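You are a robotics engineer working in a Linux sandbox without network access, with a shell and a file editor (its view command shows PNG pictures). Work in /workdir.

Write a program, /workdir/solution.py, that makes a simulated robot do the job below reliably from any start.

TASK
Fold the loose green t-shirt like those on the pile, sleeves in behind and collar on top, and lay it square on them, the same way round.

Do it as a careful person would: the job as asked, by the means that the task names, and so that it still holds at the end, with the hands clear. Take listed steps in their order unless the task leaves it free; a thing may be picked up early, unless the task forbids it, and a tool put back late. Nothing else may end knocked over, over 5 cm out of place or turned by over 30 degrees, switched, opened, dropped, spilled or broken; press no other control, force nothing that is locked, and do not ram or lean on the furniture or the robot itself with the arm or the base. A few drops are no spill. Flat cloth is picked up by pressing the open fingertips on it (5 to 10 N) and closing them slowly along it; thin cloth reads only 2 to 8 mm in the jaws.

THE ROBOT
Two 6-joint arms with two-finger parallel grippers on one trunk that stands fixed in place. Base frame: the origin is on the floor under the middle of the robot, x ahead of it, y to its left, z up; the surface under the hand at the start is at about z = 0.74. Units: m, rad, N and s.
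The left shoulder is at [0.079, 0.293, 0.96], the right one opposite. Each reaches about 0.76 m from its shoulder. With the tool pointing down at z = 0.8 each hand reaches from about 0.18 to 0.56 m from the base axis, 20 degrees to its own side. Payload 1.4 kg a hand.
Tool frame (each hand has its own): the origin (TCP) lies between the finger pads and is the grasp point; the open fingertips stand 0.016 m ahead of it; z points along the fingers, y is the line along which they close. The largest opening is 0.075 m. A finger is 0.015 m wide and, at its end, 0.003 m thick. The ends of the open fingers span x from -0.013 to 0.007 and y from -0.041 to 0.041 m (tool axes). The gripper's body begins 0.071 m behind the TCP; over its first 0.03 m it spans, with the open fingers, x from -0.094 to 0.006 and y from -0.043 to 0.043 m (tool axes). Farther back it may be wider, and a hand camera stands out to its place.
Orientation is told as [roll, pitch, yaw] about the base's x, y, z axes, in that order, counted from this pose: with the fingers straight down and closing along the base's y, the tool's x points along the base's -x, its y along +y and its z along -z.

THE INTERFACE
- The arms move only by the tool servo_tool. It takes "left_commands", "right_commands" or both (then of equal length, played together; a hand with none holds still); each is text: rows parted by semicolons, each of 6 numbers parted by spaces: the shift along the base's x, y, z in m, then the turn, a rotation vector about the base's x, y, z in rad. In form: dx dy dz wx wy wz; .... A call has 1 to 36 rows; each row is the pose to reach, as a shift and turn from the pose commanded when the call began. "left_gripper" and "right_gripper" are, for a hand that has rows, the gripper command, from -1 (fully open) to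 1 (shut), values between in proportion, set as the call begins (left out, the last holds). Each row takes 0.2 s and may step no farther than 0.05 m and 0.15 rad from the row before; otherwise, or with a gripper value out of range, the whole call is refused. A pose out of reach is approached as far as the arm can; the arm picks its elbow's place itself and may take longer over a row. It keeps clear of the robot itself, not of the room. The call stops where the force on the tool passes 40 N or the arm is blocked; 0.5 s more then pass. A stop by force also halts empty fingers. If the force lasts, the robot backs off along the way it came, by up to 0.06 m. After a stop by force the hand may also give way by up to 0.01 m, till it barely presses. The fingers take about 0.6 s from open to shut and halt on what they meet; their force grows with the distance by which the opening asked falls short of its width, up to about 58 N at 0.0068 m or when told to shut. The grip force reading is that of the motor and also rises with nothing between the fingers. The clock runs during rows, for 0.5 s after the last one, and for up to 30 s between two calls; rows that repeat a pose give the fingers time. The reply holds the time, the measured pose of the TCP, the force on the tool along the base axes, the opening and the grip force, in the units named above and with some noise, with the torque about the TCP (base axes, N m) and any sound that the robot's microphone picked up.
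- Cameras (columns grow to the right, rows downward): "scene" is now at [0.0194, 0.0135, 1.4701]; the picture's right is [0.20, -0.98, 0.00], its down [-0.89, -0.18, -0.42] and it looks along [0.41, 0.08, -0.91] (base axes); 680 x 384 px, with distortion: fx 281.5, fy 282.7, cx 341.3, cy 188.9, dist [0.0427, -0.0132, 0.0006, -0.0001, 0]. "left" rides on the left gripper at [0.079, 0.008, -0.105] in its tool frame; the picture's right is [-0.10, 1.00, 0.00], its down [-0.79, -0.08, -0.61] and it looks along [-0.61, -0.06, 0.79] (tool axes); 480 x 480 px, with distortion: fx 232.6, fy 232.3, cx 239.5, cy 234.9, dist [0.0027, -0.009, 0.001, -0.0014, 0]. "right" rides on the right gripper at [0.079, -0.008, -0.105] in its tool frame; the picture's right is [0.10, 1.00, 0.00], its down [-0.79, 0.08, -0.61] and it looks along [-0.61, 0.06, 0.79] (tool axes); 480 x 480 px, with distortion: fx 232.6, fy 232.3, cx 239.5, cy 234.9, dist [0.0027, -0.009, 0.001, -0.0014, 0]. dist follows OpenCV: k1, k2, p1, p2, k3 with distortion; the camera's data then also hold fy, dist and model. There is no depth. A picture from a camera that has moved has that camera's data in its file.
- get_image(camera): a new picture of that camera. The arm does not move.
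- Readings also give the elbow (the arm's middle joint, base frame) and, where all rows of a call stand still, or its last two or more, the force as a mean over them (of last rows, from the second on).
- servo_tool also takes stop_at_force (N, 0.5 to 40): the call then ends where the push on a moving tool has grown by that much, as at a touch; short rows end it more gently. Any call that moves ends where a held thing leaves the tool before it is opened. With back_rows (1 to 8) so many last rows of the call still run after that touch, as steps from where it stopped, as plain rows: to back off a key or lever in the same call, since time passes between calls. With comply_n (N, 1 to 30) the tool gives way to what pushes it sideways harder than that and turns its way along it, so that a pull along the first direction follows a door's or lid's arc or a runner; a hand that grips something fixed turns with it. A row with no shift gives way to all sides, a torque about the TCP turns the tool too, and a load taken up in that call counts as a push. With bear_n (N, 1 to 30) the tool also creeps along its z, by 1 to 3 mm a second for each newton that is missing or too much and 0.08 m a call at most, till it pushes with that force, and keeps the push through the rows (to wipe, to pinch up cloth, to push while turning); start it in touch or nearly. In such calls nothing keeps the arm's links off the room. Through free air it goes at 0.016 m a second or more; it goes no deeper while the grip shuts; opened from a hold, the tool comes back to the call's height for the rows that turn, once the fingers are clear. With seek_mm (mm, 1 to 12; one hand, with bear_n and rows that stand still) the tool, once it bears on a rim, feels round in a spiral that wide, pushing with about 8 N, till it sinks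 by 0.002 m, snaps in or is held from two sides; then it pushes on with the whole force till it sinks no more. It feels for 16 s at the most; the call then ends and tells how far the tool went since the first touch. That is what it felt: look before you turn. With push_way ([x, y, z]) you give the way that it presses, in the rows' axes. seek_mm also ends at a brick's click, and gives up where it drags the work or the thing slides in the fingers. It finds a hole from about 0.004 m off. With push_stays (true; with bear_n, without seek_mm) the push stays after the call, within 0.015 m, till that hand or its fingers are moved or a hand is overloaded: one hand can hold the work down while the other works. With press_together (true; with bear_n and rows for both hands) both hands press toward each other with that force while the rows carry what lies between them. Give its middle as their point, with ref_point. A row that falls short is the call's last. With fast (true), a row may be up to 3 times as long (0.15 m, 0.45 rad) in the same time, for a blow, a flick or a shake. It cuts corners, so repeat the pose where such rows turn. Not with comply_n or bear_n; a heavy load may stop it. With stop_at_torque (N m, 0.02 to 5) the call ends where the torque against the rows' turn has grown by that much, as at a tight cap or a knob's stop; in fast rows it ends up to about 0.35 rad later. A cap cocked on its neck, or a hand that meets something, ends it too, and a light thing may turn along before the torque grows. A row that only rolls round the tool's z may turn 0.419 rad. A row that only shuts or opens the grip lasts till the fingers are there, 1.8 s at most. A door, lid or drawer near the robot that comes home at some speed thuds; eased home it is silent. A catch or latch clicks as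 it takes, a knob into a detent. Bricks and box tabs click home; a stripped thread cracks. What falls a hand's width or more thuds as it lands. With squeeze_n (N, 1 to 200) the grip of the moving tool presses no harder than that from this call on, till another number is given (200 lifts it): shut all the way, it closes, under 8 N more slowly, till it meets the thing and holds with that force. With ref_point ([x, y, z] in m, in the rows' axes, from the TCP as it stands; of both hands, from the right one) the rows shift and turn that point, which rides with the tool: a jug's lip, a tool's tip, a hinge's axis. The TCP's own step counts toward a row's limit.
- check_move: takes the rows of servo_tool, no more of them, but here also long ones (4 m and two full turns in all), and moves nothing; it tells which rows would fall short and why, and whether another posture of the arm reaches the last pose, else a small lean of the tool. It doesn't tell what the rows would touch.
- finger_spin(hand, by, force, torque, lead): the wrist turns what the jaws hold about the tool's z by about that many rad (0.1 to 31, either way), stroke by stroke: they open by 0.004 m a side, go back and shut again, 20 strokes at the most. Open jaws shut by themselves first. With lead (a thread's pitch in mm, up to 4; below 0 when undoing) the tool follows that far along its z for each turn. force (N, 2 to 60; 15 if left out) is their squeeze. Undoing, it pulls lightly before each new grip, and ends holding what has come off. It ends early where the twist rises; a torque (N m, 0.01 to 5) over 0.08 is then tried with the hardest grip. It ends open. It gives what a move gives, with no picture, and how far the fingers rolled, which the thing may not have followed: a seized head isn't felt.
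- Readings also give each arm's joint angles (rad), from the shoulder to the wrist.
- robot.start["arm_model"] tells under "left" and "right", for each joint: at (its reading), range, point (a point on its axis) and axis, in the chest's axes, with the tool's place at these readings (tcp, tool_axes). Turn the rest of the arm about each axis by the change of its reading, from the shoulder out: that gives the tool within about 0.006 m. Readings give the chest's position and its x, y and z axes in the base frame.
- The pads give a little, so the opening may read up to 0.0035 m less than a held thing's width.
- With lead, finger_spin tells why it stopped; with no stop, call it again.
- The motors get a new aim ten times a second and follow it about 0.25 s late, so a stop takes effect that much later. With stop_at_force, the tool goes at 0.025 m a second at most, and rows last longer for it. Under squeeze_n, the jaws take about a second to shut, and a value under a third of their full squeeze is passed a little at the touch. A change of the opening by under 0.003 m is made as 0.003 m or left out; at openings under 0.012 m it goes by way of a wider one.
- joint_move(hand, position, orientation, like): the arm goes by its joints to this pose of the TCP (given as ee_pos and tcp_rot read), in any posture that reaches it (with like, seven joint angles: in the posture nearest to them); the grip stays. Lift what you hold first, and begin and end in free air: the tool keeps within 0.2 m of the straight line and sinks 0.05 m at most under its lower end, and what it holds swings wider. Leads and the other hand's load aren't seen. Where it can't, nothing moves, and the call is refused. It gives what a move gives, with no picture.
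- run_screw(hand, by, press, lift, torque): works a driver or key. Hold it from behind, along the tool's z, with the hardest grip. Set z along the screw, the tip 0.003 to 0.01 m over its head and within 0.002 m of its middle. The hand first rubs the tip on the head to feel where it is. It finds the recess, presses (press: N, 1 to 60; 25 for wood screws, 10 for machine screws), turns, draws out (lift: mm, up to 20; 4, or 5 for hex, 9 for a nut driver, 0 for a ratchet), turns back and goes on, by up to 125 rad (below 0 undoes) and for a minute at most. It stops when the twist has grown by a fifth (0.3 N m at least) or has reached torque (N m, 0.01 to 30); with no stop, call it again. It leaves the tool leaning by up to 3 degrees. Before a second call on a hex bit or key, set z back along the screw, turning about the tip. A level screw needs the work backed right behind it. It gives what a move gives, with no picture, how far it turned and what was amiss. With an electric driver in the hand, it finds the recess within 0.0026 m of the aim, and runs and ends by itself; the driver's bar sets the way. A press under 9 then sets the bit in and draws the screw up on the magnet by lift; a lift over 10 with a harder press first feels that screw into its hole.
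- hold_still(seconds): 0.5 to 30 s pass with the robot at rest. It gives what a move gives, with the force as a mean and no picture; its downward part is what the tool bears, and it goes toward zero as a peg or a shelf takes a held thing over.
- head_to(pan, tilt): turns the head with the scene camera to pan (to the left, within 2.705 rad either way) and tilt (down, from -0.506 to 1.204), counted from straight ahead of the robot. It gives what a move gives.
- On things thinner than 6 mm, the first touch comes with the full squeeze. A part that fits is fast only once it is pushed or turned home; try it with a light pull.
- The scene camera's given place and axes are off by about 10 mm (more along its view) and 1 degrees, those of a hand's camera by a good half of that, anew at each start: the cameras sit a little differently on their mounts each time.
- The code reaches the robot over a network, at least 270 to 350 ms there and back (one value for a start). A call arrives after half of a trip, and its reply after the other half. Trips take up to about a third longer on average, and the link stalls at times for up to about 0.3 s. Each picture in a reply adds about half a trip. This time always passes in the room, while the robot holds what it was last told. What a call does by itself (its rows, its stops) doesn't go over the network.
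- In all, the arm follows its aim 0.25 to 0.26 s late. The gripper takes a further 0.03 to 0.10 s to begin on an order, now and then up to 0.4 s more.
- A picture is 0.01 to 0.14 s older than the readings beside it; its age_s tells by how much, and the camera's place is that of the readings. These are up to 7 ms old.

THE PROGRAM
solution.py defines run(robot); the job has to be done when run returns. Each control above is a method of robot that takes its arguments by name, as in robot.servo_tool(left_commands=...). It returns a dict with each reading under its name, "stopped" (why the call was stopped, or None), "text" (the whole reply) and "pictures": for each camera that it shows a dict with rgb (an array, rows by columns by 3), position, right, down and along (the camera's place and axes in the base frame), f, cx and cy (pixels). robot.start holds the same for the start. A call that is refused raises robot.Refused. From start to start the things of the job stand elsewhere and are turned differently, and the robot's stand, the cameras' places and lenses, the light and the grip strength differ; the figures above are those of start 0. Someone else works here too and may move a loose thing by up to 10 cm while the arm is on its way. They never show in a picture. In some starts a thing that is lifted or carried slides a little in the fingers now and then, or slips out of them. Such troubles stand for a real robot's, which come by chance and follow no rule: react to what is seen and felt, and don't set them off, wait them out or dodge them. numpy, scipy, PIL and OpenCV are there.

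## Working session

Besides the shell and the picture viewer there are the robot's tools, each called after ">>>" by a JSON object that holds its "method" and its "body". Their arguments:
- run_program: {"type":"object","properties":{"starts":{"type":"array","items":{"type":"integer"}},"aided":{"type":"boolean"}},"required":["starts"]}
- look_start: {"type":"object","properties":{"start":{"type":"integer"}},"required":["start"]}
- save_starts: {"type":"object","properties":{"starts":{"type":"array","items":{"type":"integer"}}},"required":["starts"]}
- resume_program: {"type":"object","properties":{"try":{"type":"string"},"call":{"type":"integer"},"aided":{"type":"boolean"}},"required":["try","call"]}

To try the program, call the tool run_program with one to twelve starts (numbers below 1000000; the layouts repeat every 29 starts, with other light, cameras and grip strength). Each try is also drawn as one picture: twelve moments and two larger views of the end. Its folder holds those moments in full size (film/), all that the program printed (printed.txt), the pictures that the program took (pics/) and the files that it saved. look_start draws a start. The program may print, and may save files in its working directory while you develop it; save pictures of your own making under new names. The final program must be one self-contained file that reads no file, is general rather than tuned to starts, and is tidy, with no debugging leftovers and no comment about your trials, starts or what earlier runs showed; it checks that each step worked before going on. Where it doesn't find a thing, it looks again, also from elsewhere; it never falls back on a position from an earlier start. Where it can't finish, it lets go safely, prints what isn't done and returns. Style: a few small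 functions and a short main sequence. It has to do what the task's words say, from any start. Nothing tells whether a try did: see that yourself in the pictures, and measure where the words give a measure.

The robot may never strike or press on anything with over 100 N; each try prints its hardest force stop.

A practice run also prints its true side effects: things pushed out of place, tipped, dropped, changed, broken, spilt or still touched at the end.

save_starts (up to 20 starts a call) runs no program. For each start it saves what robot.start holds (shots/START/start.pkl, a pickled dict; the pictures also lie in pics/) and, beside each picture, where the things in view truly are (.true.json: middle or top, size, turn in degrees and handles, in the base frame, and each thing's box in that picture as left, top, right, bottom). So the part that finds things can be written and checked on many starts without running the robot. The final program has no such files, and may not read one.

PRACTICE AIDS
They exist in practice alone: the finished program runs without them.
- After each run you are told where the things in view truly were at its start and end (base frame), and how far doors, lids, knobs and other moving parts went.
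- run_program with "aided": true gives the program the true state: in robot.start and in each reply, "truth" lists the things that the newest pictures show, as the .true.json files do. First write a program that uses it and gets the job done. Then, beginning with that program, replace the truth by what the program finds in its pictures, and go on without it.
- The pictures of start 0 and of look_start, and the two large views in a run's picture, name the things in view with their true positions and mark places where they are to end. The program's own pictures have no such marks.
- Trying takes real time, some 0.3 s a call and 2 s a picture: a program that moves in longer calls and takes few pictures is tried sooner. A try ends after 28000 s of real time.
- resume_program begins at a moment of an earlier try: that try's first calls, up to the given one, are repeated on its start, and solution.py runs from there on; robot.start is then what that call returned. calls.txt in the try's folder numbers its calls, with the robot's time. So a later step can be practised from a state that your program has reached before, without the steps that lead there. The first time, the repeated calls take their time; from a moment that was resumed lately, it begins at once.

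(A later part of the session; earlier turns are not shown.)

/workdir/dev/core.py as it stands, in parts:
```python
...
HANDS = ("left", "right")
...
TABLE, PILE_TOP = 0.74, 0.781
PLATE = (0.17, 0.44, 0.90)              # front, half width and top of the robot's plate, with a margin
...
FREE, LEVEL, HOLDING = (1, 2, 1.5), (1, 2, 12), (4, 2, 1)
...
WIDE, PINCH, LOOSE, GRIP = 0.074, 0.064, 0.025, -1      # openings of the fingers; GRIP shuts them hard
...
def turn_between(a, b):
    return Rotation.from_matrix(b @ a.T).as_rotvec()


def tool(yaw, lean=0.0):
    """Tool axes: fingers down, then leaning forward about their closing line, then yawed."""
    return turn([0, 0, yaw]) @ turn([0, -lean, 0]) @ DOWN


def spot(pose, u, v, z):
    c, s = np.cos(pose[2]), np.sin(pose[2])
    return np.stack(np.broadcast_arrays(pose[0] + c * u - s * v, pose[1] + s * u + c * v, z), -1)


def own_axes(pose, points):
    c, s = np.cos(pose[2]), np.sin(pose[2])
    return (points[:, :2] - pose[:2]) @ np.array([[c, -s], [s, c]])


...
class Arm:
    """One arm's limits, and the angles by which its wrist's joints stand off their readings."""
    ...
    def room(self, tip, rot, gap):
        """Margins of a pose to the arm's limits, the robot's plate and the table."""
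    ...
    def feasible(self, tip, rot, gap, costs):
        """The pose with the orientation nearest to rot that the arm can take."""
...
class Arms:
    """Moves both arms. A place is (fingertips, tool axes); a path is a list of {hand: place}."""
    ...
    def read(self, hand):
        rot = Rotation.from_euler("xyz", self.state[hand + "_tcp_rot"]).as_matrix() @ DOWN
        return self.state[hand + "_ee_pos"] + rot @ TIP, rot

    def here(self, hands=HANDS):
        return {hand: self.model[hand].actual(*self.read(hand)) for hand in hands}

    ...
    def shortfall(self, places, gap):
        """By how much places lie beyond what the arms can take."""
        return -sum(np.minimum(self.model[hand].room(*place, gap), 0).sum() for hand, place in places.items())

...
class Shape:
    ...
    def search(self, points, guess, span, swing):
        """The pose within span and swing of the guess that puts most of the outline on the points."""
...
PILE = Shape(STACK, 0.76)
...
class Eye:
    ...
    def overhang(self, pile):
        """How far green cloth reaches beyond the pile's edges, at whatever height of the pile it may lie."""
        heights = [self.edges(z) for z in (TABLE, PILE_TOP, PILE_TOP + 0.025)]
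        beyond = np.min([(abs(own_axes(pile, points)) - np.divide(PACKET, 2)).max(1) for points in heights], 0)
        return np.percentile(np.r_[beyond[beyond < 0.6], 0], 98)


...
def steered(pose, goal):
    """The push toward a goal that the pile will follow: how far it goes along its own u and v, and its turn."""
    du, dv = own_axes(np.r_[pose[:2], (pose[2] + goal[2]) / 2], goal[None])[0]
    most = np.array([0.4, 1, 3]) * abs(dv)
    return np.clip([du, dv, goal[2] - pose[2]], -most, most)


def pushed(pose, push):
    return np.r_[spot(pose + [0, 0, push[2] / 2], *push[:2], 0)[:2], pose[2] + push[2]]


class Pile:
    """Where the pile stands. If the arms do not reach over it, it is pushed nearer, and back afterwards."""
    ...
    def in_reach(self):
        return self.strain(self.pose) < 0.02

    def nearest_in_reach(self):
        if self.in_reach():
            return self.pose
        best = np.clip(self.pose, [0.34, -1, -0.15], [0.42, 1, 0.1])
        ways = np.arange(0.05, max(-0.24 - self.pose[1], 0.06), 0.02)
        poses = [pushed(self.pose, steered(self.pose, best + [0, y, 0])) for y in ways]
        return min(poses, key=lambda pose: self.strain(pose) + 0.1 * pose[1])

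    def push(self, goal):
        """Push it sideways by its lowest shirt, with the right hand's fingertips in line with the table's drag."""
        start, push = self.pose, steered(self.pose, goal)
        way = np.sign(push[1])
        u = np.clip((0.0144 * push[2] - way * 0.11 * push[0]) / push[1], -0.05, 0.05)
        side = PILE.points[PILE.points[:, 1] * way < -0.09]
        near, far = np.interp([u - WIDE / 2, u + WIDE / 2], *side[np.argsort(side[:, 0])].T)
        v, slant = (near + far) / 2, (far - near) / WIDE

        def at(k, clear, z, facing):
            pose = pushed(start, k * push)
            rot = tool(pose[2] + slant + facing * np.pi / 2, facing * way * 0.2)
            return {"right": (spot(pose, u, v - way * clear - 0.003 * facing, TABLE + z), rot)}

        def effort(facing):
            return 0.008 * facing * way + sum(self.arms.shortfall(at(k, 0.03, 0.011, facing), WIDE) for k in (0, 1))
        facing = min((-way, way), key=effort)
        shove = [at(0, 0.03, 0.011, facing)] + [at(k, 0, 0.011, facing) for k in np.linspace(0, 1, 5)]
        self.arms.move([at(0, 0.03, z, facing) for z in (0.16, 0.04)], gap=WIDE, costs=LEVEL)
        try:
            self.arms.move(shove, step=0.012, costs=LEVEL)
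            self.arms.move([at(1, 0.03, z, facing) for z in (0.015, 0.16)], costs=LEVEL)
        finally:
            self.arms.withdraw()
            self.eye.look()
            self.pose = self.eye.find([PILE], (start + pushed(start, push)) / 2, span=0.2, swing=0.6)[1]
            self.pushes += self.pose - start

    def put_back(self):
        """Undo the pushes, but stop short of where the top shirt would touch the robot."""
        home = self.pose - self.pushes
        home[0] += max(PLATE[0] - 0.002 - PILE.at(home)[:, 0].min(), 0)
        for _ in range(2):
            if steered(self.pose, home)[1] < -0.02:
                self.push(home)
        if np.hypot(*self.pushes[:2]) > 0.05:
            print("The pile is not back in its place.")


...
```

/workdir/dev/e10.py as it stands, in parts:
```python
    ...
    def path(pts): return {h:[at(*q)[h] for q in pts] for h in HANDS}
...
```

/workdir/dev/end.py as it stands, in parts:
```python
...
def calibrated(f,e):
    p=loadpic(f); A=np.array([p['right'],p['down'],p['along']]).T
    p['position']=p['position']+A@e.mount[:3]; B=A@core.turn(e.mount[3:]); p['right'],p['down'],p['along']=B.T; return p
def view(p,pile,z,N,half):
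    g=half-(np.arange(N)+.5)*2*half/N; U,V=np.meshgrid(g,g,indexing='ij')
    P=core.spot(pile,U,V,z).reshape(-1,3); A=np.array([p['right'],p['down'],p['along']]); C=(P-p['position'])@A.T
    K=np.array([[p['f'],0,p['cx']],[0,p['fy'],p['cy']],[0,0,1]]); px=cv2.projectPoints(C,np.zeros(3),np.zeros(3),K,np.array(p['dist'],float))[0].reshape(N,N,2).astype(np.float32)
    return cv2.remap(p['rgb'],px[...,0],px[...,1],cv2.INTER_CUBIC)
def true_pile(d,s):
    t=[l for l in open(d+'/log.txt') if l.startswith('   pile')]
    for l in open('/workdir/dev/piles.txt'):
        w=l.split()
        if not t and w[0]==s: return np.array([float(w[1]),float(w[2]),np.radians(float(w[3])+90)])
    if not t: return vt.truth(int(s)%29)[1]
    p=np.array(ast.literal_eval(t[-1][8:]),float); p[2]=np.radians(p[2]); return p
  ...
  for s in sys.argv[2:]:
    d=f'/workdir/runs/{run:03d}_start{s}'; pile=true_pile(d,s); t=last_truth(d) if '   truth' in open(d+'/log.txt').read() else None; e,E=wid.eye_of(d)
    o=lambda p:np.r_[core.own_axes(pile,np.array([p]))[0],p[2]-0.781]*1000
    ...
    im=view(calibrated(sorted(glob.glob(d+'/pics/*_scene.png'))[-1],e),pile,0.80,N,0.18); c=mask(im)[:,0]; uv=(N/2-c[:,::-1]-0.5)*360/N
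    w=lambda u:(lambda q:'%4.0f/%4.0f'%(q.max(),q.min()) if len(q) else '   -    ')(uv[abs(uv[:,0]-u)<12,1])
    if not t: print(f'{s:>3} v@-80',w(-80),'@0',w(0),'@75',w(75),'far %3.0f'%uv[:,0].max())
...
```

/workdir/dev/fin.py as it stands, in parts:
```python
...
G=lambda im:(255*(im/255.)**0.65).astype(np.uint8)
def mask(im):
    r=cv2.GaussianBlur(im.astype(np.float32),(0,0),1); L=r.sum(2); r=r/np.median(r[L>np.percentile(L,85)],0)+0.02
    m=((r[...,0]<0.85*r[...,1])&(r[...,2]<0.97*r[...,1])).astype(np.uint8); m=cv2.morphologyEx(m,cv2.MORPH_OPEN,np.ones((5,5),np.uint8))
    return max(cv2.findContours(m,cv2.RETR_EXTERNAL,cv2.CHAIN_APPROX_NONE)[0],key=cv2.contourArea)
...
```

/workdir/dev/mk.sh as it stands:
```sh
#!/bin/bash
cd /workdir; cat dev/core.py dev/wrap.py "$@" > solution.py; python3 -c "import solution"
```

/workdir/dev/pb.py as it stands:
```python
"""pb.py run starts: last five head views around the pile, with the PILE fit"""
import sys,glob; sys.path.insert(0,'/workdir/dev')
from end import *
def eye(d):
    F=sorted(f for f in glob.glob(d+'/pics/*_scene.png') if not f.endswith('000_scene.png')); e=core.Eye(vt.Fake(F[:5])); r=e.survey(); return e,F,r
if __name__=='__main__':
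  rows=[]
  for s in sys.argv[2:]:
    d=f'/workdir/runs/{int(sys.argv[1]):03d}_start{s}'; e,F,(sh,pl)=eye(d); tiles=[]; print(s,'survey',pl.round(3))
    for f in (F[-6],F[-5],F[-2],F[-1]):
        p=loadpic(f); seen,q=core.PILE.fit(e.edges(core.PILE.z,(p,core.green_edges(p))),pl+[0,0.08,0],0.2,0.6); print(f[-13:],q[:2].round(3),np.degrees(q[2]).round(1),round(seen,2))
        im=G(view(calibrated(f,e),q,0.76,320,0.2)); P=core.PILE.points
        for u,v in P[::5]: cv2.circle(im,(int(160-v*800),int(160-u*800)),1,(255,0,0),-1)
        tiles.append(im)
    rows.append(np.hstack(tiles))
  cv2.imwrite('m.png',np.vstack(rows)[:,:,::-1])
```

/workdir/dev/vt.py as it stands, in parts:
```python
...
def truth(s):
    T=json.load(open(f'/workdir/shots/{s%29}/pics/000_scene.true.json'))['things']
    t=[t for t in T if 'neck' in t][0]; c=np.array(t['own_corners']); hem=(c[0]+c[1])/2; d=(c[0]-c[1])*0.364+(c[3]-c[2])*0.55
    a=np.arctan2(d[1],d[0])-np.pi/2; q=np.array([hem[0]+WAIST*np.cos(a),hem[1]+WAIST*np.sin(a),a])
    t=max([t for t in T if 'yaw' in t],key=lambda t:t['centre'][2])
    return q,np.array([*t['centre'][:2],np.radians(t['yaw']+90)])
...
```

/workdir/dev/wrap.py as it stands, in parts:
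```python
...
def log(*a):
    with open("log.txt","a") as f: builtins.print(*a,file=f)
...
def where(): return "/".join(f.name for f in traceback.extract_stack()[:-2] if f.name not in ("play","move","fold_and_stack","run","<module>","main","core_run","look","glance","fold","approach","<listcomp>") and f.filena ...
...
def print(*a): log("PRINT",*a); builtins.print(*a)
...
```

View /workdir/dev/m.png

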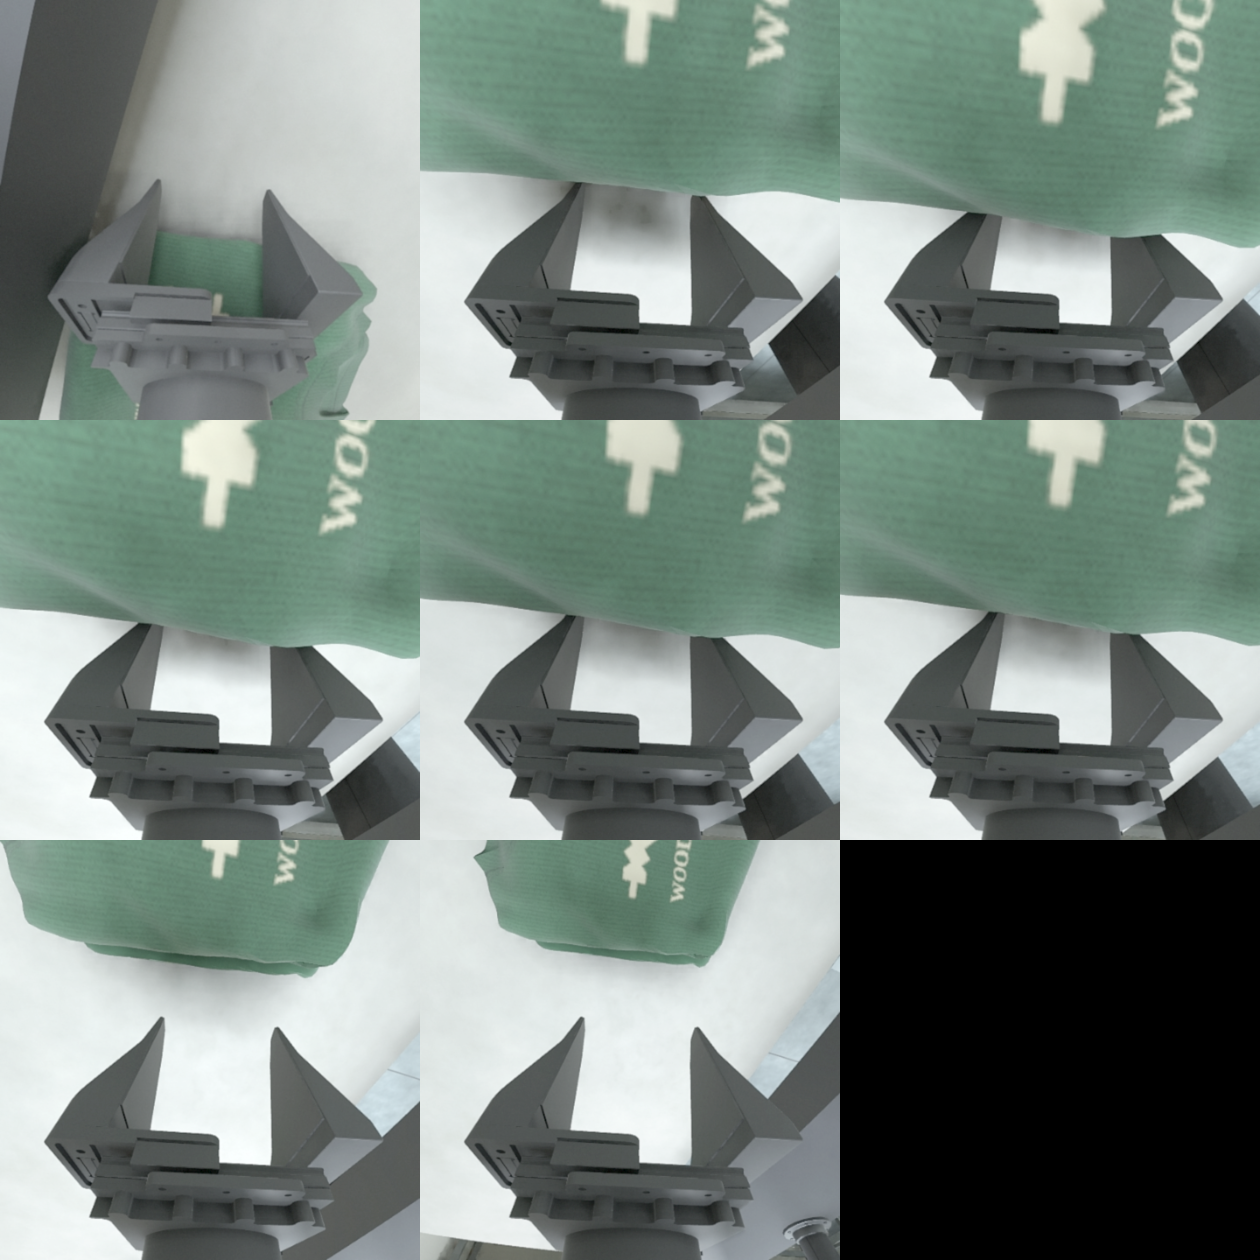

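```bash
cd /workdir/dev; cat > pp.py <<'EOF'
import sys; sys.path.insert(0,'/workdir/dev')
import numpy as np, vt; from core import *
class A(Arms):
    def __init__(s,o): s.model={h:Arm(h,o) for h in HANDS}; s.gap=dict.fromkeys(HANDS,WIDE)
def info(arms,start,goal):
    push=steered(start,goal); way=np.sign(push[1]); u=np.clip((0.0144*push[2]-way*0.11*push[0])/push[1],-0.05,0.05)
    side=PILE.points[PILE.points[:,1]*way<-0.09]; near,far=np.interp([u-WIDE/2,u+WIDE/2],*side[np.argsort(side[:,0])].T); v,slant=(near+far)/2,(far-near)/WIDE
    def at(k,clear,z,f):
        pose=pushed(start,k*push); return {"right":(spot(pose,u,v-way*clear-0.003*f,TABLE+z),tool(pose[2]+slant+f*np.pi/2,f*way*0.2))}
    out=f"u {u*1000:3.0f} d {push[1]*1000:4.0f} "
    for f in (-way,way):
        sf=sum(arms.shortfall(at(k,0.03,0.011,f),WIDE) for k in (0,1)); t=[]
        for k in (0,1):
            p=at(k,0.03,0.011,f)["right"]; q=arms.model["right"].feasible(*p,WIDE,LEVEL); z=q[1][:,2]
            t.append(f"lean{np.degrees(np.arcsin(way*z[1])):4.0f} fw{np.degrees(np.arcsin(z[0])):4.0f} yaw{np.degrees(turn_between(p[1],q[1])[2]):4.0f} c{arms.model['right'].room(*p,WIDE).argmin()}")
        out+=f"| sf {sf*1000:3.0f} "+" ".join(t)
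    return out
if __name__=='__main__':
  arms=A((0,0,0))
  print('163',info(A((-0.02,-0.037,-0.016)),np.array([0.29,-0.35,0.1307]),np.array([0.305,-0.426,0.38])))
  for n in range(29):
    _,p=vt.truth(n); P=Pile(arms,None,p)
    if P.in_reach(): continue
    g=P.nearest_in_reach(); print(n,p.round(3),g.round(3)); print('   in ',info(arms,p,g))
    home=p.copy(); home[0]+=max(PLATE[0]-0.002-PILE.at(home)[:,0].min(),0); print('   out',info(arms,g,home))
EOF
python3 pp.py
```

```text
163 u -37 d  -77 | sf  83 lean  -2 fw  -2 yaw  -6 c6 lean -23 fw  -9 yaw -17 c6| sf  30 lean  -5 fw  -1 yaw   3 c5 lean -14 fw  -6 yaw   7 c5
0 [ 0.274 -0.411  0.07 ] [ 0.289 -0.365  0.07 ]
   in  u -44 d   45 | sf   0 lean  11 fw   0 yaw   0 c0 lean  11 fw   0 yaw   0 c0| sf  91 lean -15 fw  -1 yaw -17 c3 lean  -9 fw  -0 yaw -10 c3
   out u -10 d  -47 | sf   0 lean  11 fw   1 yaw   0 c12 lean  11 fw   1 yaw   0 c12| sf   0 lean  11 fw   1 yaw   0 c3 lean  11 fw   1 yaw   0 c0
4 [ 0.427 -0.472  0.367] [ 0.42  -0.342  0.1  ]
   in  u -50 d  128 | sf  56 lean  -2 fw   1 yaw  -1 c1 lean  11 fw   0 yaw   0 c0| sf  69 lean -11 fw   3 yaw -26 c3 lean   5 fw   1 yaw  -3 c3
   out u -10 d -128 | sf   0 lean  11 fw   2 yaw   0 c0 lean  11 fw   4 yaw   0 c3| sf   0 lean  11 fw   2 yaw   0 c0 lean  11 fw   4 yaw   0 c0
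6 [ 0.365 -0.396  0.524] [ 0.358 -0.346  0.381]
   in  u -50 d   48 | sf   0 lean  10 fw  -5 yaw   0 c0 lean  11 fw  -3 yaw   0 c0| sf 109 lean -14 fw   5 yaw -28 c3 lean -10 fw   3 yaw -15 c3
   out u  -8 d  -48 | sf   0 lean  10 fw   5 yaw   0 c12 lean  10 fw   6 yaw   0 c6| sf   0 lean  10 fw   5 yaw   0 c0 lean  10 fw   6 yaw   0 c0
8 [ 0.398 -0.412  0.524] [ 0.39  -0.342  0.324]
   in  u -50 d   67 | sf   2 lean   7 fw  -3 yaw  -0 c0 lean  11 fw  -2 yaw   0 c0| sf  98 lean -12 fw   5 yaw -28 c3 lean  -6 fw   2 yaw -12 c3
   out u  -8 d  -67 | sf   0 lean  11 fw   4 yaw   0 c0 lean  10 fw   6 yaw   0 c3| sf   0 lean  11 fw   4 yaw   0 c0 lean  10 fw   6 yaw   0 c0
11 [ 0.328 -0.374  0.593] [ 0.321 -0.267  0.295]
   in  u -50 d   99 | sf   0 lean  10 fw  -5 yaw   0 c0 lean  11 fw  -2 yaw   0 c0| sf  92 lean -16 fw   6 yaw -30 c3 lean   0 fw   0 yaw  -5 c3
   out u   1 d  -99 | sf  32 lean  11 fw   4 yaw   0 c6 lean -14 fw -10 yaw  -6 c6| sf   0 lean  11 fw   4 yaw   0 c3 lean   9 fw   7 yaw   0 c9
13 [ 0.288 -0.448  0.   ] [ 0.316 -0.378  0.   ]
   in  u -44 d   70 | sf   0 lean  11 fw   1 yaw   0 c0 lean  11 fw   1 yaw   0 c0| sf  81 lean -13 fw  -2 yaw -17 c3 lean  -5 fw  -0 yaw  -8 c3
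   out u  30 d  -70 | sf   0 lean  11 fw   1 yaw   0 c0 lean  11 fw   1 yaw   0 c12| sf   0 lean  11 fw   1 yaw   0 c0 lean  11 fw   1 yaw   0 c0
14 [ 0.36  -0.545 -0.192] [ 0.36  -0.355 -0.15 ]
   in  u  22 d  187 | sf  39 lean  -0 fw   0 yaw  -1 c1 lean  11 fw   2 yaw   0 c0| sf  37 lean  -4 fw  -0 yaw -13 c3 lean   9 fw   2 yaw  -1 c3
   out u -16 d -187 | sf   0 lean  11 fw  -1 yaw   0 c0 lean  11 fw  -2 yaw   0 c0| sf   0 lean  11 fw  -1 yaw   0 c3 lean  11 fw  -2 yaw   0 c0
16 [ 0.424 -0.391 -0.157] [ 0.42  -0.321 -0.15 ]
   in  u  25 d   69 | sf   0 lean  11 fw   2 yaw   0 c0 lean  11 fw   2 yaw   0 c0| sf   1 lean  11 fw   2 yaw  -0 c3 lean  11 fw   2 yaw   0 c0
   out u -22 d  -69 | sf   0 lean  11 fw  -1 yaw   0 c0 lean  11 fw  -1 yaw   0 c0| sf   3 lean  10 fw  -1 yaw   1 c3 lean  11 fw  -1 yaw   0 c0
18 [ 0.295 -0.428  0.384] [ 0.304 -0.346  0.154]
   in  u -50 d   77 | sf   0 lean  11 fw  -3 yaw   0 c0 lean  11 fw  -0 yaw   0 c0| sf 110 lean -18 fw   3 yaw -31 c3 lean  -8 fw   0 yaw -10 c3
   out u -18 d  -80 | sf  30 lean  11 fw   2 yaw   0 c6 lean  -8 fw  -4 yaw -13 c6| sf   0 lean  11 fw   2 yaw   0 c3 lean  10 fw   5 yaw   0 c5
19 [ 0.378 -0.414 -0.367] [ 0.378 -0.344 -0.163]
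   in  u  50 d   68 | sf   0 lean  11 fw   4 yaw   0 c0 lean  11 fw   1 yaw   0 c0| sf   0 lean  11 fw   4 yaw   0 c3 lean  11 fw   1 yaw   0 c3
   out u  14 d  -68 | sf   0 lean  11 fw  -1 yaw   0 c0 lean  11 fw  -4 yaw   0 c0| sf   0 lean  11 fw  -1 yaw   0 c3 lean  11 fw  -4 yaw   0 c3
20 [ 0.472 -0.345 -0.07 ] [ 0.457 -0.298 -0.07 ]
   in  u  44 d   46 | sf   1 lean   8 fw   1 yaw  -1 c0 lean  11 fw   1 yaw   0 c0| sf   0 lean  11 fw   1 yaw   0 c0 lean  11 fw   1 yaw   0 c0
   out u -44 d  -46 | sf   0 lean  11 fw  -0 yaw   0 c0 lean  11 fw  -0 yaw   0 c0| sf   1 lean  11 fw  -0 yaw   0 c3 lean  11 fw  -0 yaw   0 c0
23 [ 0.46  -0.434  0.175] [ 0.42  -0.344  0.1  ]
   in  u  20 d   95 | sf  73 lean  -9 fw   2 yaw  -1 c1 lean  11 fw  -1 yaw   0 c0| sf  52 lean  -3 fw   1 yaw -13 c3 lean   4 fw   0 yaw  -4 c3
   out u -43 d  -95 | sf   0 lean  11 fw   1 yaw   0 c0 lean  11 fw   2 yaw   0 c0| sf   0 lean  11 fw   1 yaw   0 c0 lean  11 fw   2 yaw   0 c0
26 [ 0.311 -0.365  0.332] [ 0.316 -0.319  0.204]
   in  u -50 d   43 | sf   0 lean  11 fw  -2 yaw   0 c0 lean  11 fw  -1 yaw   0 c0| sf  84 lean -15 fw   2 yaw -18 c3 lean  -5 fw   1 yaw  -8 c3
   out u   1 d  -43 | sf   1 lean  11 fw   3 yaw   0 c0 lean  10 fw   4 yaw  -0 c6| sf   0 lean  11 fw   3 yaw   0 c3 lean  11 fw   4 yaw   0 c5
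28 [ 0.405 -0.43   0.367] [ 0.405 -0.34   0.104]
   in  u -50 d   88 | sf   1 lean   9 fw  -2 yaw  -0 c0 lean  11 fw   0 yaw   0 c0| sf  67 lean -11 fw   3 yaw -23 c3 lean   4 fw   1 yaw  -4 c3
   out u -17 d  -88 | sf   0 lean  11 fw   2 yaw   0 c0 lean  11 fw   4 yaw   0 c12| sf   0 lean  11 fw   2 yaw   0 c0 lean  11 fw   4 yaw   0 c0
```

```bash
cd /workdir/dev; cat > creep.py <<'EOF'
import sys,glob,ast,re; sys.path.insert(0,'/workdir/dev')
import numpy as np, core
for d in sorted(glob.glob('/workdir/runs/0[345]*_*')):
    try: L=open(d+'/log.txt').read().split('\n')
    except: continue
    I=[i for i,l in enumerate(L) if 'put_back' in l]
    if not I: continue
    def st(ls):
        t=[l for l in ls if l.startswith('   truth')]; p=[l for l in ls if l.startswith('   pile')]
        if not t or not p: return None
        t=ast.literal_eval(t[-1][9:]); p=np.array(ast.literal_eval(p[-1][8:]),float); p[2]=np.radians(p[2]); return p,core.own_axes(p,np.array([t['centre']]))[0]*1000
    a,b=st(L[:I[0]]),st(L)
    if a and b:
        F=[re.search(r'r n\d+ \[([^\]]*)\].*F(\[[^\]]*\])',L[i]) for i in I if 'servo' in L[i]]
        print(d[-12:],'pile moved',((b[0]-a[0])*[1000,1000,57.3]).round(),'cloth before',a[1].round(),'change',(b[1]-a[1]).round(),F[1][1],F[1][2])
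EOF
python3 creep.py
```

```text
/033_start29 pile moved [  4. -71.  -2.] cloth before [5. 0.] change [-0.  0.]  0.302 -0.311  0.749 [1.2, 2.9, -0.9]
/033_start37 pile moved [ 27. -59.   9.] cloth before [ -4. -10.] change [-1.  0.]  0.334 -0.333  0.75  [0.7, 1.3, -1.0]
/033_start40 pile moved [  24. -139.   14.] cloth before [-6. -9.] change [-0.  3.]  0.257 -0.29   0.75  [-1.0, 3.9, 5.3]
/033_start42 pile moved [ -1. -74.   1.] cloth before [-1. -8.] change [-0. -1.]  0.298 -0.351  0.748 [0.9, 1.7, -0.2]
/033_start43 pile moved [ -11. -187.   -4.] cloth before [-8. -2.] change [-0.  0.]  0.368 -0.441  0.752 [-0.6, 0.8, 1.2]
/033_start47 pile moved [ 20. -94.  12.] cloth before [-1. -5.] change [-0. -0.]  0.244 -0.334  0.75  [-0.9, 3.2, 4.1]
/033_start49 pile moved [ -1. -46.   0.] cloth before [ -9. -10.] change [0. 0.]  0.45  -0.234  0.754 [3.4, 1.9, -1.2]
/033_start54 pile moved [ -3. -53.   0.] cloth before [-1. -8.] change [0. 0.]  0.366 -0.302  0.748 [2.2, 1.7, -2.2]
/033_start55 pile moved [  3. -48.   5.] cloth before [-8. -8.] change [ 0. -5.]  0.267 -0.264  0.749 [0.5, 1.9, 0.5]
/033_start93 pile moved [ 20. -44.   6.] cloth before [-5. -2.] change [ 0. -1.]  0.303 -0.321  0.745 [0.9, 1.1, -1.1]
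/037_start29 pile moved [ 10. -70.   1.] cloth before [5. 1.] change [-0. -1.]  0.3   -0.311  0.748 [1.4, 2.0, -0.7]
/037_start37 pile moved [ 27. -61.   9.] cloth before [-0. -4.] change [-0. -1.]  0.321 -0.341  0.749 [-0.4, 1.0, -0.5]
/037_start40 pile moved [  26. -117.   13.] cloth before [-6. -1.] change [1. 1.]  0.257 -0.289  0.75  [-0.4, 2.7, 3.1]
/037_start42 pile moved [ -1. -74.   1.] cloth before [-3. -5.] change [-0. -1.]  0.297 -0.351  0.749 [1.1, 2.0, -1.0]
/037_start43 pile moved [  -5. -192.   -3.] cloth before [-10. -10.] change [  2. -16.]  0.365 -0.442  0.751 [-0.2, 1.7, 1.5]
/037_start47 pile moved [ 18. -98.  12.] cloth before [-2.  2.] change [-2.  3.]  0.246 -0.333  0.751 [-0.6, 2.0, 1.6]
/037_start49 pile moved [ -1. -46.   0.] cloth before [-7. -2.] change [0. 0.]  0.453 -0.234  0.753 [1.2, 2.5, -1.1]
/037_start55 pile moved [  2. -48.   5.] cloth before [-4. -3.] change [-0. -6.]  0.271 -0.262  0.749 [0.3, 1.3, -0.1]
/037_start93 pile moved [ 20. -46.   6.] cloth before [-11.   1.] change [0. 1.]  0.307 -0.319  0.745 [1.5, 1.6, -1.0]
/039_start29 pile moved [  4. -74.   1.] cloth before [ 2. -6.] change [-1. -3.]  0.303 -0.312  0.748 [-0.8, 0.4, 0.6]
/039_start37 pile moved [ 27. -60.   9.] cloth before [-7. -5.] change [ 1. -1.]  0.333 -0.333  0.749 [-0.9, 0.0, 0.0]
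/039_start40 pile moved [  18. -126.   17.] cloth before [-5. -4.] change [ 0. -2.]  0.256 -0.29   0.749 [0.7, 1.0, 1.0]
/039_start42 pile moved [ -1. -75.   2.] cloth before [-1. -3.] change [-0.  0.]  0.294 -0.352  0.749 [1.1, 2.0, -0.1]
/039_start43 pile moved [ -18. -184.   -4.] cloth before [-5. -6.] change [0. 1.]  0.371 -0.442  0.752 [-0.1, 2.0, 0.7]
/039_start47 pile moved [ 12. -85.  10.] cloth before [-5. -5.] change [ 0. -2.]  0.249 -0.333  0.751 [2.3, 1.6, 1.9]
/039_start49 pile moved [  3. -45.   0.] cloth before [-7.  6.] change [ 1. -1.]  0.45  -0.233  0.753 [0.1, 1.4, -0.2]
/039_start55 pile moved [ 12. -42.   5.] cloth before [-6. -3.] change [ 0. -1.]  0.268 -0.272  0.751 [0.0, 2.2, 0.5]
/039_start93 pile moved [ 21. -43.   6.] cloth before [-7.  1.] change [1. 0.]  0.307 -0.318  0.744 [0.6, 1.7, -0.8]
040_start145 pile moved [  8. -86.   0.] cloth before [7. 5.] change [0. 0.]  0.297 -0.311  0.748 [0.9, 2.3, -1.4]
040_start149 pile moved [  29. -125.   13.] cloth before [4. 1.] change [ 1. -1.]  0.373 -0.38   0.741 [0.5, 1.4, -1.3]
040_start151 pile moved [ 20. -41.   6.] cloth before [-0. -3.] change [1. 0.]  0.313 -0.314  0.745 [2.2, 0.8, -1.8]
040_start153 pile moved [ 27. -57.   9.] cloth before [ 2. -5.] change [1. 1.]  0.332 -0.333  0.749 [0.6, 1.6, -1.7]
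040_start156 pile moved [  29. -119.   20.] cloth before [-1. -4.] change [-1. -2.]  0.253 -0.286  0.753 [1.0, 0.0, -1.1]
041_start129 pile moved [ -8. -57.   0.] cloth before [-5.  4.] change [1. 0.]  0.319 -0.35   0.746 [1.4, 0.7, -0.5]
041_start130 pile moved [ -18. -183.   -4.] cloth before [ 5. -1.] change [-1. -3.]  0.37  -0.441  0.748 [-2.2, 1.9, 0.6]
041_start149 pile moved [  29. -125.   13.] cloth before [ 3. -0.] change [0. 0.]  0.374 -0.38   0.741 [0.7, 1.4, -0.4]
041_start151 pile moved [ 27. -58.   9.] cloth before [ 3. -3.] change [-1. -0.]  0.306 -0.319  0.746 [1.2, 2.1, -0.7]
041_start153 pile moved [ 29. -57.  10.] cloth before [-0. -1.] change [-0.  0.]  0.333 -0.333  0.75  [0.3, 1.2, -1.6]
047_start129 pile moved [ -9. -77.   0.] cloth before [-3. 12.] change [0. 0.]  0.318 -0.35   0.747 [0.2, 1.1, -1.7]
047_start130 pile moved [ -18. -183.   -4.] cloth before [-0. -6.] change [ 0. -0.]  0.37  -0.442  0.749 [-1.1, 2.0, 0.9]
047_start145 pile moved [  7. -68.   1.] cloth before [7. 2.] change [ 0. -0.]  0.292 -0.312  0.748 [0.2, 1.8, -2.1]
047_start149 pile moved [  33. -143.   14.] cloth before [7. 2.] change [-0.  0.]  0.379 -0.378  0.742 [-1.9, 0.4, 0.8]
047_start151 pile moved [ 22. -42.   6.] cloth before [-6.  1.] change [0. 1.]  0.314 -0.315  0.745 [1.0, 2.8, -0.9]
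047_start153 pile moved [ 29. -58.  10.] cloth before [-1. -2.] change [1. 1.]  0.331 -0.335  0.749 [1.4, 1.1, -2.1]
048_start129 pile moved [  2. -55.   0.] cloth before [-4.  4.] change [ 0. -1.]  0.319 -0.35   0.747 [1.9, 1.5, -1.0]
048_start130 pile moved [ -16. -185.   -5.] cloth before [3. 0.] change [1. 0.]  0.372 -0.442  0.748 [-1.6, 2.2, 1.0]
048_start145 pile moved [  5. -68.   0.] cloth before [ 7. -2.] change [-0. -2.]  0.293 -0.312  0.748 [1.4, 2.1, -1.1]
048_start149 pile moved [  34. -141.   14.] cloth before [0. 0.] change [ 0. -3.]  0.379 -0.377  0.743 [0.7, 0.3, -0.6]
048_start151 pile moved [ 21. -44.   6.] cloth before [-10.  -4.] change [1. 0.]  0.305 -0.319  0.746 [0.7, 2.1, -0.9]
048_start153 pile moved [ 28. -56.  10.] cloth before [-1. -4.] change [-1.  0.]  0.332 -0.334  0.749 [0.5, 0.7, -1.3]
050_start163 pile moved [ 14. -34.   4.] cloth before [ 2. -2.] change [-7. 51.]  0.225 -0.204  0.768 [-0.5, 3.2, 18.1]
051_start168 pile moved [  36. -123.    1.] cloth before [ 6. -8.] change [  0. -10.]  0.376 -0.194  0.748 [-0.9, 0.5, 0.4]
```

```bash
cd /workdir/dev; cat > pp2.py <<'EOF'
from pp import *
def table(arms,start,goal):
    push=steered(start,goal); way=np.sign(push[1]); u0=np.clip((0.0144*push[2]-way*0.11*push[0])/push[1],-0.05,0.05)
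    side=PILE.points[PILE.points[:,1]*way<-0.09]; out=f"u {u0*1000:3.0f} d {push[1]*1000:4.0f} "
    for f in (-way,way):
      out+='|'
      for sh in (-0.03,-0.015,0,0.015,0.03,0.045):
        u=u0+sh
        near,far=np.interp([u-WIDE/2,u+WIDE/2],*side[np.argsort(side[:,0])].T); v,slant=(near+far)/2,(far-near)/WIDE
        def at(k,clear,z,f):
            pose=pushed(start,k*push); return {"right":(spot(pose,u,v-way*clear-0.003*f,TABLE+z),tool(pose[2]+slant+f*np.pi/2,f*way*0.2))}
        sf=sum(arms.shortfall(at(k,0.03,0.011,f),WIDE) for k in (0,1))
        le=min(np.degrees(np.arcsin(way*arms.model["right"].feasible(*at(k,0.03,0.011,f)["right"],WIDE,LEVEL)[1][1,2])) for k in (0,1))
        out+=f" {sf*1000:3.0f}/{le:3.0f}"
    return out
arms=A((0,0,0))
print('163',table(A((-0.02,-0.037,-0.016)),np.array([0.29,-0.35,0.1307]),np.array([0.305,-0.426,0.38])))
for n in range(29):
    _,p=vt.truth(n); P=Pile(arms,None,p)
    if P.in_reach(): continue
    g=P.nearest_in_reach(); print('%2d'%n,'in ',table(arms,p,g))
    home=p.copy(); home[0]+=max(PLATE[0]-0.002-PILE.at(home)[:,0].min(),0); print('   out',table(arms,g-[0.015,0,0],home))
EOF
python3 pp2.py; grep -h -B1 -A3 "push t" ../runs/040_start156/log.txt ../runs/039_start47/log.txt ../runs/048_start145/log.txt| grep -E "pile|push t" | cut -c1-140
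```

```text
163 u -37 d  -77 | 198/-33 141/-35  83/-23  37/ -7  20/ -1   7/  7| 143/-19  73/-20  30/-14   6/  2   0/ 11   0/ 11
 0 in  u -44 d   45 |   0/ 11   0/ 11   0/ 11   0/ 11   0/ 11   0/ 11|  65/ -9  95/-16  91/-15  89/-14  86/-14  84/-13
   out u -44 d  -48 | 164/-32 102/-32  45/-35  14/ -3   0/ 11   0/ 11| 133/-19  70/-21  27/-20   6/ -8   0/ 11   0/ 11
 4 in  u -50 d  128 |  23/  4  46/ -0  56/ -2  64/ -4  73/ -6  83/ -8|  44/ -8  67/-11  69/-11  69/-11  70/-10  71/-10
   out u -22 d -132 |   0/ 11   0/ 11   0/ 11   0/ 11   0/ 11   0/ 10|   0/ 11   0/ 11   0/ 11   0/ 11   0/ 11   0/ 10
 6 in  u -50 d   48 |   0/ 11   0/ 11   0/ 10   0/ 10   0/ 10   0/ 10|  84/-13 109/-15 109/-14 108/-13 106/-13 105/-12
   out u -34 d  -54 |  81/-13  48/ -8  22/  1   0/ 10   0/ 10   0/ 10|   8/ -1   0/ 10   0/ 10   0/ 10   0/ 10   0/ 10
 8 in  u -50 d   67 |   0/ 11   1/  9   2/  7  20/  6  28/  4  37/  2|  71/-11  97/-13  98/-12  97/-12  96/-11  96/-11
   out u -28 d  -73 |   0/ 10   0/ 10   0/ 10   0/ 10   0/ 10   0/ 10|   0/ 10   0/ 10   0/ 10   0/ 10   0/ 10   0/ 10
11 in  u -50 d   99 |   0/ 11   0/ 10   0/ 10   0/ 10   0/ 10   0/ 10|  67/-15  92/-18  92/-16  90/-16  88/-18  87/-15
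   out u -13 d -106 | 138/-27  86/-22  54/-18  31/-13  19/ -5   7/  4|  77/-14  32/ -1   8/  5   0/  9   0/  9   0/  9
13 in  u -44 d   70 |   0/ 11   0/ 11   0/ 11   0/ 11   0/ 11   0/ 11|  52/ -8  84/-14  81/-13  79/-13  77/-12  76/-12
   out u   6 d  -70 |   0/ 11   0/ 11   0/ 11   0/ 11   0/ 11   0/ 11|   0/ 11   0/ 11   0/ 11   0/ 11   0/ 11   0/ 11
14 in  u  22 d  187 |   7/  6  27/  3  39/ -0  49/ -3  64/ -7  82/ -9|  36/ -5  37/ -5  37/ -4  33/ -3  44/ -5  75/ -9
   out u -25 d -185 |   0/ 11   0/ 11   0/ 11   0/ 11   0/ 11   0/ 11|   5/  9   2/ 10   0/ 11   0/ 11   0/ 11   0/ 11
16 in  u  25 d   69 |   0/ 11   0/ 11   0/ 11   0/ 11   0/ 11  13/  5|   0/ 11   2/ 10   1/ 11   0/ 11   8/  7  35/ -1
   out u -42 d  -66 |   0/ 11   0/ 11   0/ 11   0/ 11   0/ 11   0/ 11|  11/  5   9/  6   7/  8   5/  9   3/ 10   1/ 11
18 in  u -50 d   77 |   0/ 11   0/ 11   0/ 11   0/ 11   0/ 11   0/ 11|  87/-17 111/-19 110/-18 108/-18 105/-17 103/-16
   out u -36 d  -84 | 201/-32 144/-34  87/-22  37/ -9  19/ -1   6/  7| 138/-18  73/-19  30/-10   3/  7   0/ 10   0/ 10
19 in  u  50 d   68 |   0/ 11   0/ 11   0/ 11   0/ 11   0/ 11   0/ 11|   0/ 11   0/ 11   0/ 11  26/  4  51/ -2  50/ -1
   out u  -1 d  -64 |   0/ 11   0/ 11   0/ 11   0/ 11   0/ 11   0/ 11|   4/  9   1/ 11   0/ 11   0/ 11   0/ 11   0/ 11
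20 in  u  44 d   46 |   0/ 11   0/ 11   1/  8  24/  1  71/ -5 101/-10|   0/ 11   0/ 11   0/ 11   6/  8  43/ -1  48/ -0
   out u -44 d  -45 |   0/ 11   0/ 11   0/ 11   0/ 11   0/ 11   0/ 11|   5/  9   4/  9   2/ 10   0/ 11   0/ 11   0/ 11
23 in  u  20 d   95 |  48/ -3  61/ -6  73/ -9  84/-13  98/-16 134/-17|  45/ -3  46/ -3  52/ -3  69/ -2  87/ -4 128/ -6
   out u -50 d  -97 |   0/ 11   0/ 11   0/ 11   0/ 11   0/ 11   0/ 11|   0/ 11   0/ 11   0/ 11   0/ 11   0/ 11   0/ 11
26 in  u -50 d   43 |   0/ 11   0/ 11   0/ 11   0/ 11   0/ 11   0/ 11|  60/-11  85/-15  84/-15  82/-14  80/-13  78/-12
   out u -33 d  -47 | 166/-33 109/-34  52/ -3  20/  1   5/  8   0/ 11|  86/-19  39/-17   8/  0   0/ 11   0/ 11   0/ 11
28 in  u -50 d   88 |   0/ 11   0/ 11   1/  9   6/  7  25/  4  35/  2|  40/ -8  65/-12  67/-11  66/-10  66/-10  67/-10
   out u -34 d  -91 |   0/ 11   0/ 11   0/ 11   0/ 11   0/ 11   0/ 11|   0/ 11   0/ 11   0/ 11   0/ 11   0/ 11   0/ 11
55 servo push t=144.6  | r n10 [ 0.364 -0.518  0.78 ] e[-1  0  0] w[0 0 0] F[-0.7, 0.3, 1.8] gap 0.0741
56 servo push t=149.4  | r n20 [ 0.3   -0.367  0.75 ] e[ 0 -1 -2] w[-1  0  0] F[1.6, -1.7, -0.9] gap 0.0741
57 servo push t=151.7  | r n7 [ 0.308 -0.393  0.898] e[ 0  2 -2] w[ 0  0 -1] F[1.4, 0.1, -0.6] gap 0.0741
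59 get_i push t=None 
   pile [0.308, -0.253, 13.0]
78 servo put_back/push t=210.8  | r n17 [ 0.266 -0.117  0.778] e[ 3  0 -3] w[0 0 1] F[-0.9, 0.2, 1.6] gap 0.0746
79 servo put_back/push t=215.7  | r n20 [ 0.253 -0.286  0.753] e[-3  3  1] w[1 0 0] F[1.0, 0.0, -1.1] gap 0.0746
80 servo put_back/push t=218.0  | r n7 [ 0.24  -0.265  0.902] e[ 1 -2  1] w[0 0 0] F[0.2, -0.1, -2.2] gap 0.0746
82 get_i put_back/push t=None 
   pile [0.337, -0.372, 33.0]
55 servo push t=144.2  | r n12 [ 0.254 -0.537  0.785] e[-2 -1  0] w[0 0 0] F[-1.0, 1.2, -0.4] gap 0.0744
56 servo push t=147.8  | r n14 [ 0.272 -0.444  0.755] e[ 3 -1 -1] w[0 0 0] F[-1.4, 0.5, 0.5] gap 0.0744
57 servo push t=150.1  | r n7 [ 0.273 -0.469  0.903] e[ 0  3 -1] w[ 0  0 -1] F[-0.2, -0.5, -0.3] gap 0.0744
59 get_i push t=None 
   pile [0.291, -0.346, 5.0]
76 servo put_back/push t=199.4  | r n25 [ 0.295 -0.227  0.783] e[0 0 1] w[0 0 0] F[0.1, 0.6, 1.7] gap 0.0746
77 servo put_back/push t=203.1  | r n14 [ 0.293 -0.312  0.748] e[ 0  3 -2] w[0 0 0] F[1.4, 2.1, -1.1] gap 0.0746
78 servo put_back/push t=205.3  | r n7 [ 0.293 -0.288  0.899] e[ 2 -1 -1] w[0 0 1] F[-0.6, 0.6, -1.8] gap 0.0746
80 get_i put_back/push t=None 
   pile [0.296, -0.414, 5.0]
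```

```bash
cd /workdir/dev; cat >> piles.txt <<'EOF'

158 0.317 -0.454 -91
159 0.347 -0.551 -100
161 0.412 -0.391 -99
163 0.325 -0.474 -69
164 0.375 -0.414 -110
165 0.462 -0.349 -95
168 0.455 -0.437 -82
EOF
sed -i '/^$/d' piles.txt
cat > end2.py <<'EOF'
"""end2.py run starts: like end.py, for runs without log"""
import sys,glob; sys.path.insert(0,'/workdir/dev')
from pb import *
from multiprocessing import Pool
run=int(sys.argv[1]); N=320
def one(s):
    d=f'/workdir/runs/{run:03d}_start{s}'; e,F,_=eye(d); pile=vt.truth(int(s)%29)[1]
    for l in open('/workdir/dev/piles.txt'):
        w=l.split()
        if w[0]==s: pile=np.array([float(w[1]),float(w[2]),np.radians(float(w[3])+90)])
    im=view(calibrated(F[-1],e),pile,0.80,N,0.18); c=mask(im)[:,0]; uv=(N/2-c[:,::-1]-0.5)*360/N
    w=lambda u:(lambda q:'%4.0f/%4.0f'%(q.max(),q.min()) if len(q) else '   -    ')(uv[abs(uv[:,0]-u)<12,1])
    t=f'{s:>3} v@-80 {w(-80)} @0 {w(0)} @75 {w(75)} far {uv[:,0].max():3.0f}'
    im=G(im); k=N/0.36; cv2.rectangle(im,(int(N/2-0.1075*k),int(N/2-0.122*k)),(int(N/2+0.1075*k),int(N/2+0.122*k)),(255,0,0),1)
    cv2.putText(im,s,(5,N-5),0,0.6,(255,0,0),2); return t,im
with Pool(4) as p: R=p.map(one,sys.argv[2:])
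for t,_ in R: print(t)
tiles=[im for _,im in R]
while len(tiles)%4: tiles.append(tiles[0]*0)
cv2.imwrite('/workdir/dev/m.png',np.vstack([np.hstack(tiles[i:i+4]) for i in range(0,len(tiles),4)])[:,:,::-1])
EOF
python3 end2.py 49 $(seq 157 168)
```

```text
157 v@-80  104/-102 @0  106/-106 @75  105/-115 far 120
158 v@-80  120/-102 @0  122/ -89 @75  118/ -93 far 115
159 v@-80  123/-100 @0  125/-103 @75  118/-111 far 128
160 v@-80  109/ -92 @0  112/ -94 @75  122/ -95 far 112
161 v@-80  115/ -94 @0  118/-100 @75  112/-109 far 124
162 v@-80  110/-101 @0  111/-103 @75  105/-113 far 112
163 v@-80  155/ -75 @0  156/ -78 @75  151/ -78 far 120
164 v@-80  110/-100 @0  113/-102 @75  120/-100 far 121
165 v@-80  112/-103 @0  115/-101 @75  119/ -97 far 118
166 v@-80  115/ -98 @0  119/-100 @75  121/-106 far 120
167 v@-80  121/-101 @0  123/-100 @75  120/-105 far 115
168 v@-80  114/-120 @0  116/-122 @75  120/-113 far 120
```

View /workdir/dev/m.png

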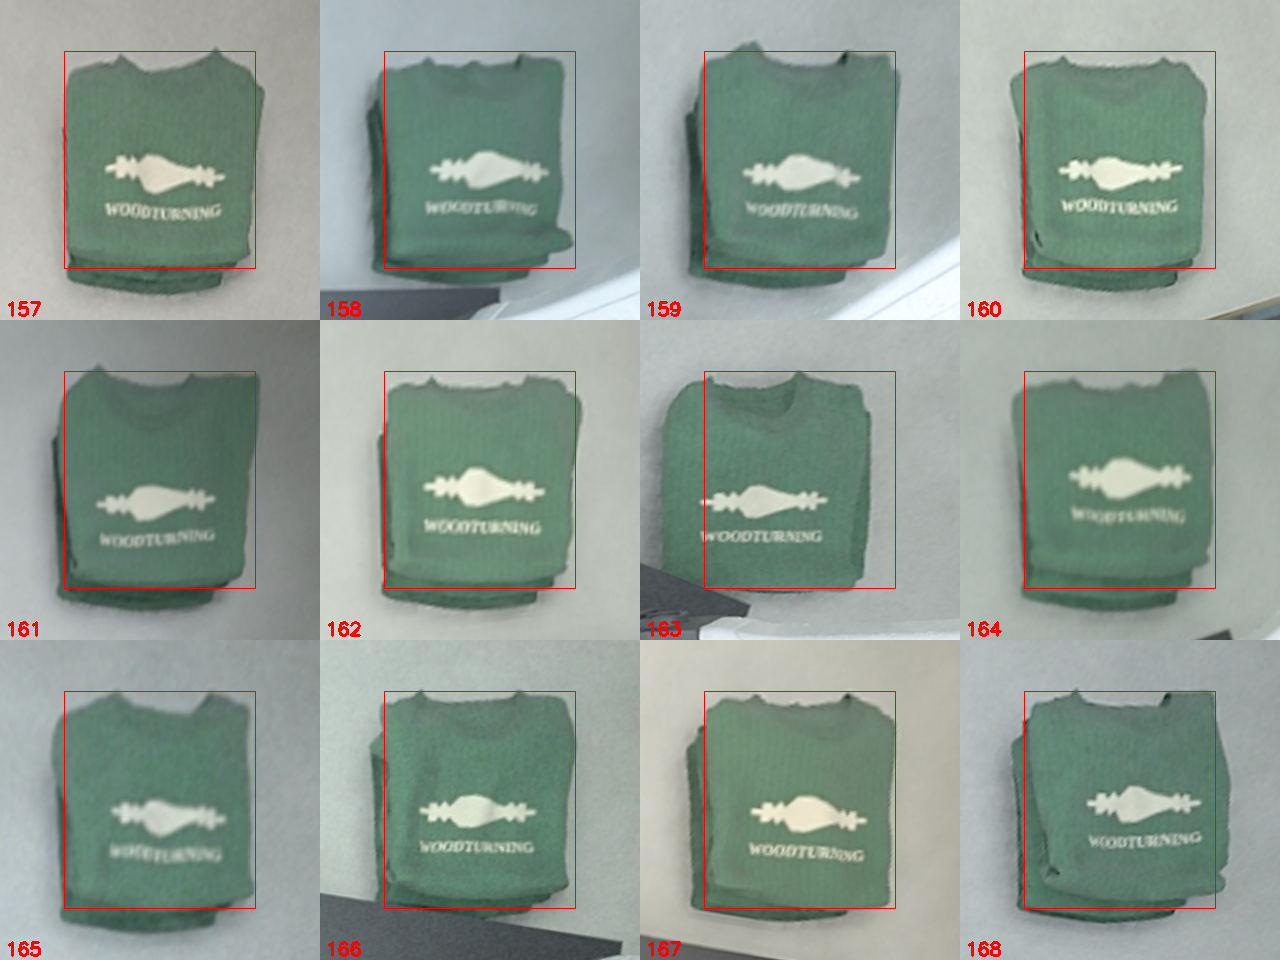

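```bash
cd /workdir/dev; cp core.py core_049.py; python3 - <<'EOF'
s=open('core.py').read()
a=s.index("    def push(self, goal):"); b=s.index("        finally:\n")
s=s[:a]+'''    def push(self, goal):
        """Push it sideways by its lowest shirt, with the right hand's body turned away from it.
        The fingertips go as near to the line of the table's drag as the arm has room for."""
        start, push = self.pose, steered(self.pose, goal)
        way = np.sign(push[1])
        drag = np.clip((0.0144 * push[2] - way * 0.11 * push[0]) / push[1], -0.05, 0.05)
        side = PILE.points[PILE.points[:, 1] * way < -0.09]

        def at(u, k, clear=0.03, z=0.011):
            near, far = np.interp([u - WIDE / 2, u + WIDE / 2], *side[np.argsort(side[:, 0])].T)
            pose = pushed(start, k * push)
            rot = tool(pose[2] + (far - near) / WIDE - way * np.pi / 2, -0.2)
            return {"right": (spot(pose, u, (near + far) / 2 + way * (0.003 - clear), TABLE + z), rot)}

        def effort(u):
            return 6 * (u - drag) ** 2 + sum(self.arms.shortfall(at(u, k), WIDE) for k in (0, 1))
        u = min(np.linspace(-0.05, 0.05, 21), key=effort)
        self.arms.move([at(u, 0, z=z) for z in (0.16, 0.04)], gap=WIDE, costs=LEVEL)
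        try:
            self.arms.move([at(u, 0)] + [at(u, k, clear=0) for k in np.linspace(0, 1, 5)], step=0.012, costs=LEVEL)
            self.arms.move([at(u, 1, z=z) for z in (0.015, 0.16)], costs=LEVEL)
'''+s[b:]
def rep(a,b):
    global s
    assert s.count(a)==1,(a,s.count(a)); s=s.replace(a,b)
rep('''                self.push(home)
        if np.hypot''','''                self.push(home)
                if self.eye.overhang(self.pose) > 0.025:
                    print("The shirt does not lie square on the pile.")
        if np.hypot''')
open('core.py','w').write(s)
EOF
cat > lp.py <<'EOF'
_mv=Arms.move
def move(self,path,*a,**k):
    _mv(self,path,*a,**k)
    if where().endswith("push"):
        t,r=self.here(["right"])["right"]; log("   hand",t.round(3),"z",np.degrees(np.arcsin(r[:2,2])).round(),"y",np.degrees(np.arcsin(r[2,1])).round())
Arms.move=move
EOF
python3 ks2.py 0 4 6 8 11 13 14 16 18 19 20 23 26 28; ./mk.sh dev/lp.py
```

```text
0 t 172 calls 50 cpu 10.6 []
4 t 175 calls 50 cpu 11.4 []
6 t 172 calls 50 cpu 9.8 []
8 t 173 calls 50 cpu 10.0 []
11 t 174 calls 50 cpu 6.6 []
13 t 174 calls 50 cpu 10.3 []
14 t 179 calls 50 cpu 12.4 []
16 t 172 calls 50 cpu 8.1 []
18 t 173 calls 50 cpu 7.8 []
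19 t 174 calls 50 cpu 8.8 []
20 t 173 calls 50 cpu 6.3 []
23 t 176 calls 50 cpu 7.9 []
26 t 172 calls 50 cpu 5.4 []
28 t 176 calls 50 cpu 4.9 []
```

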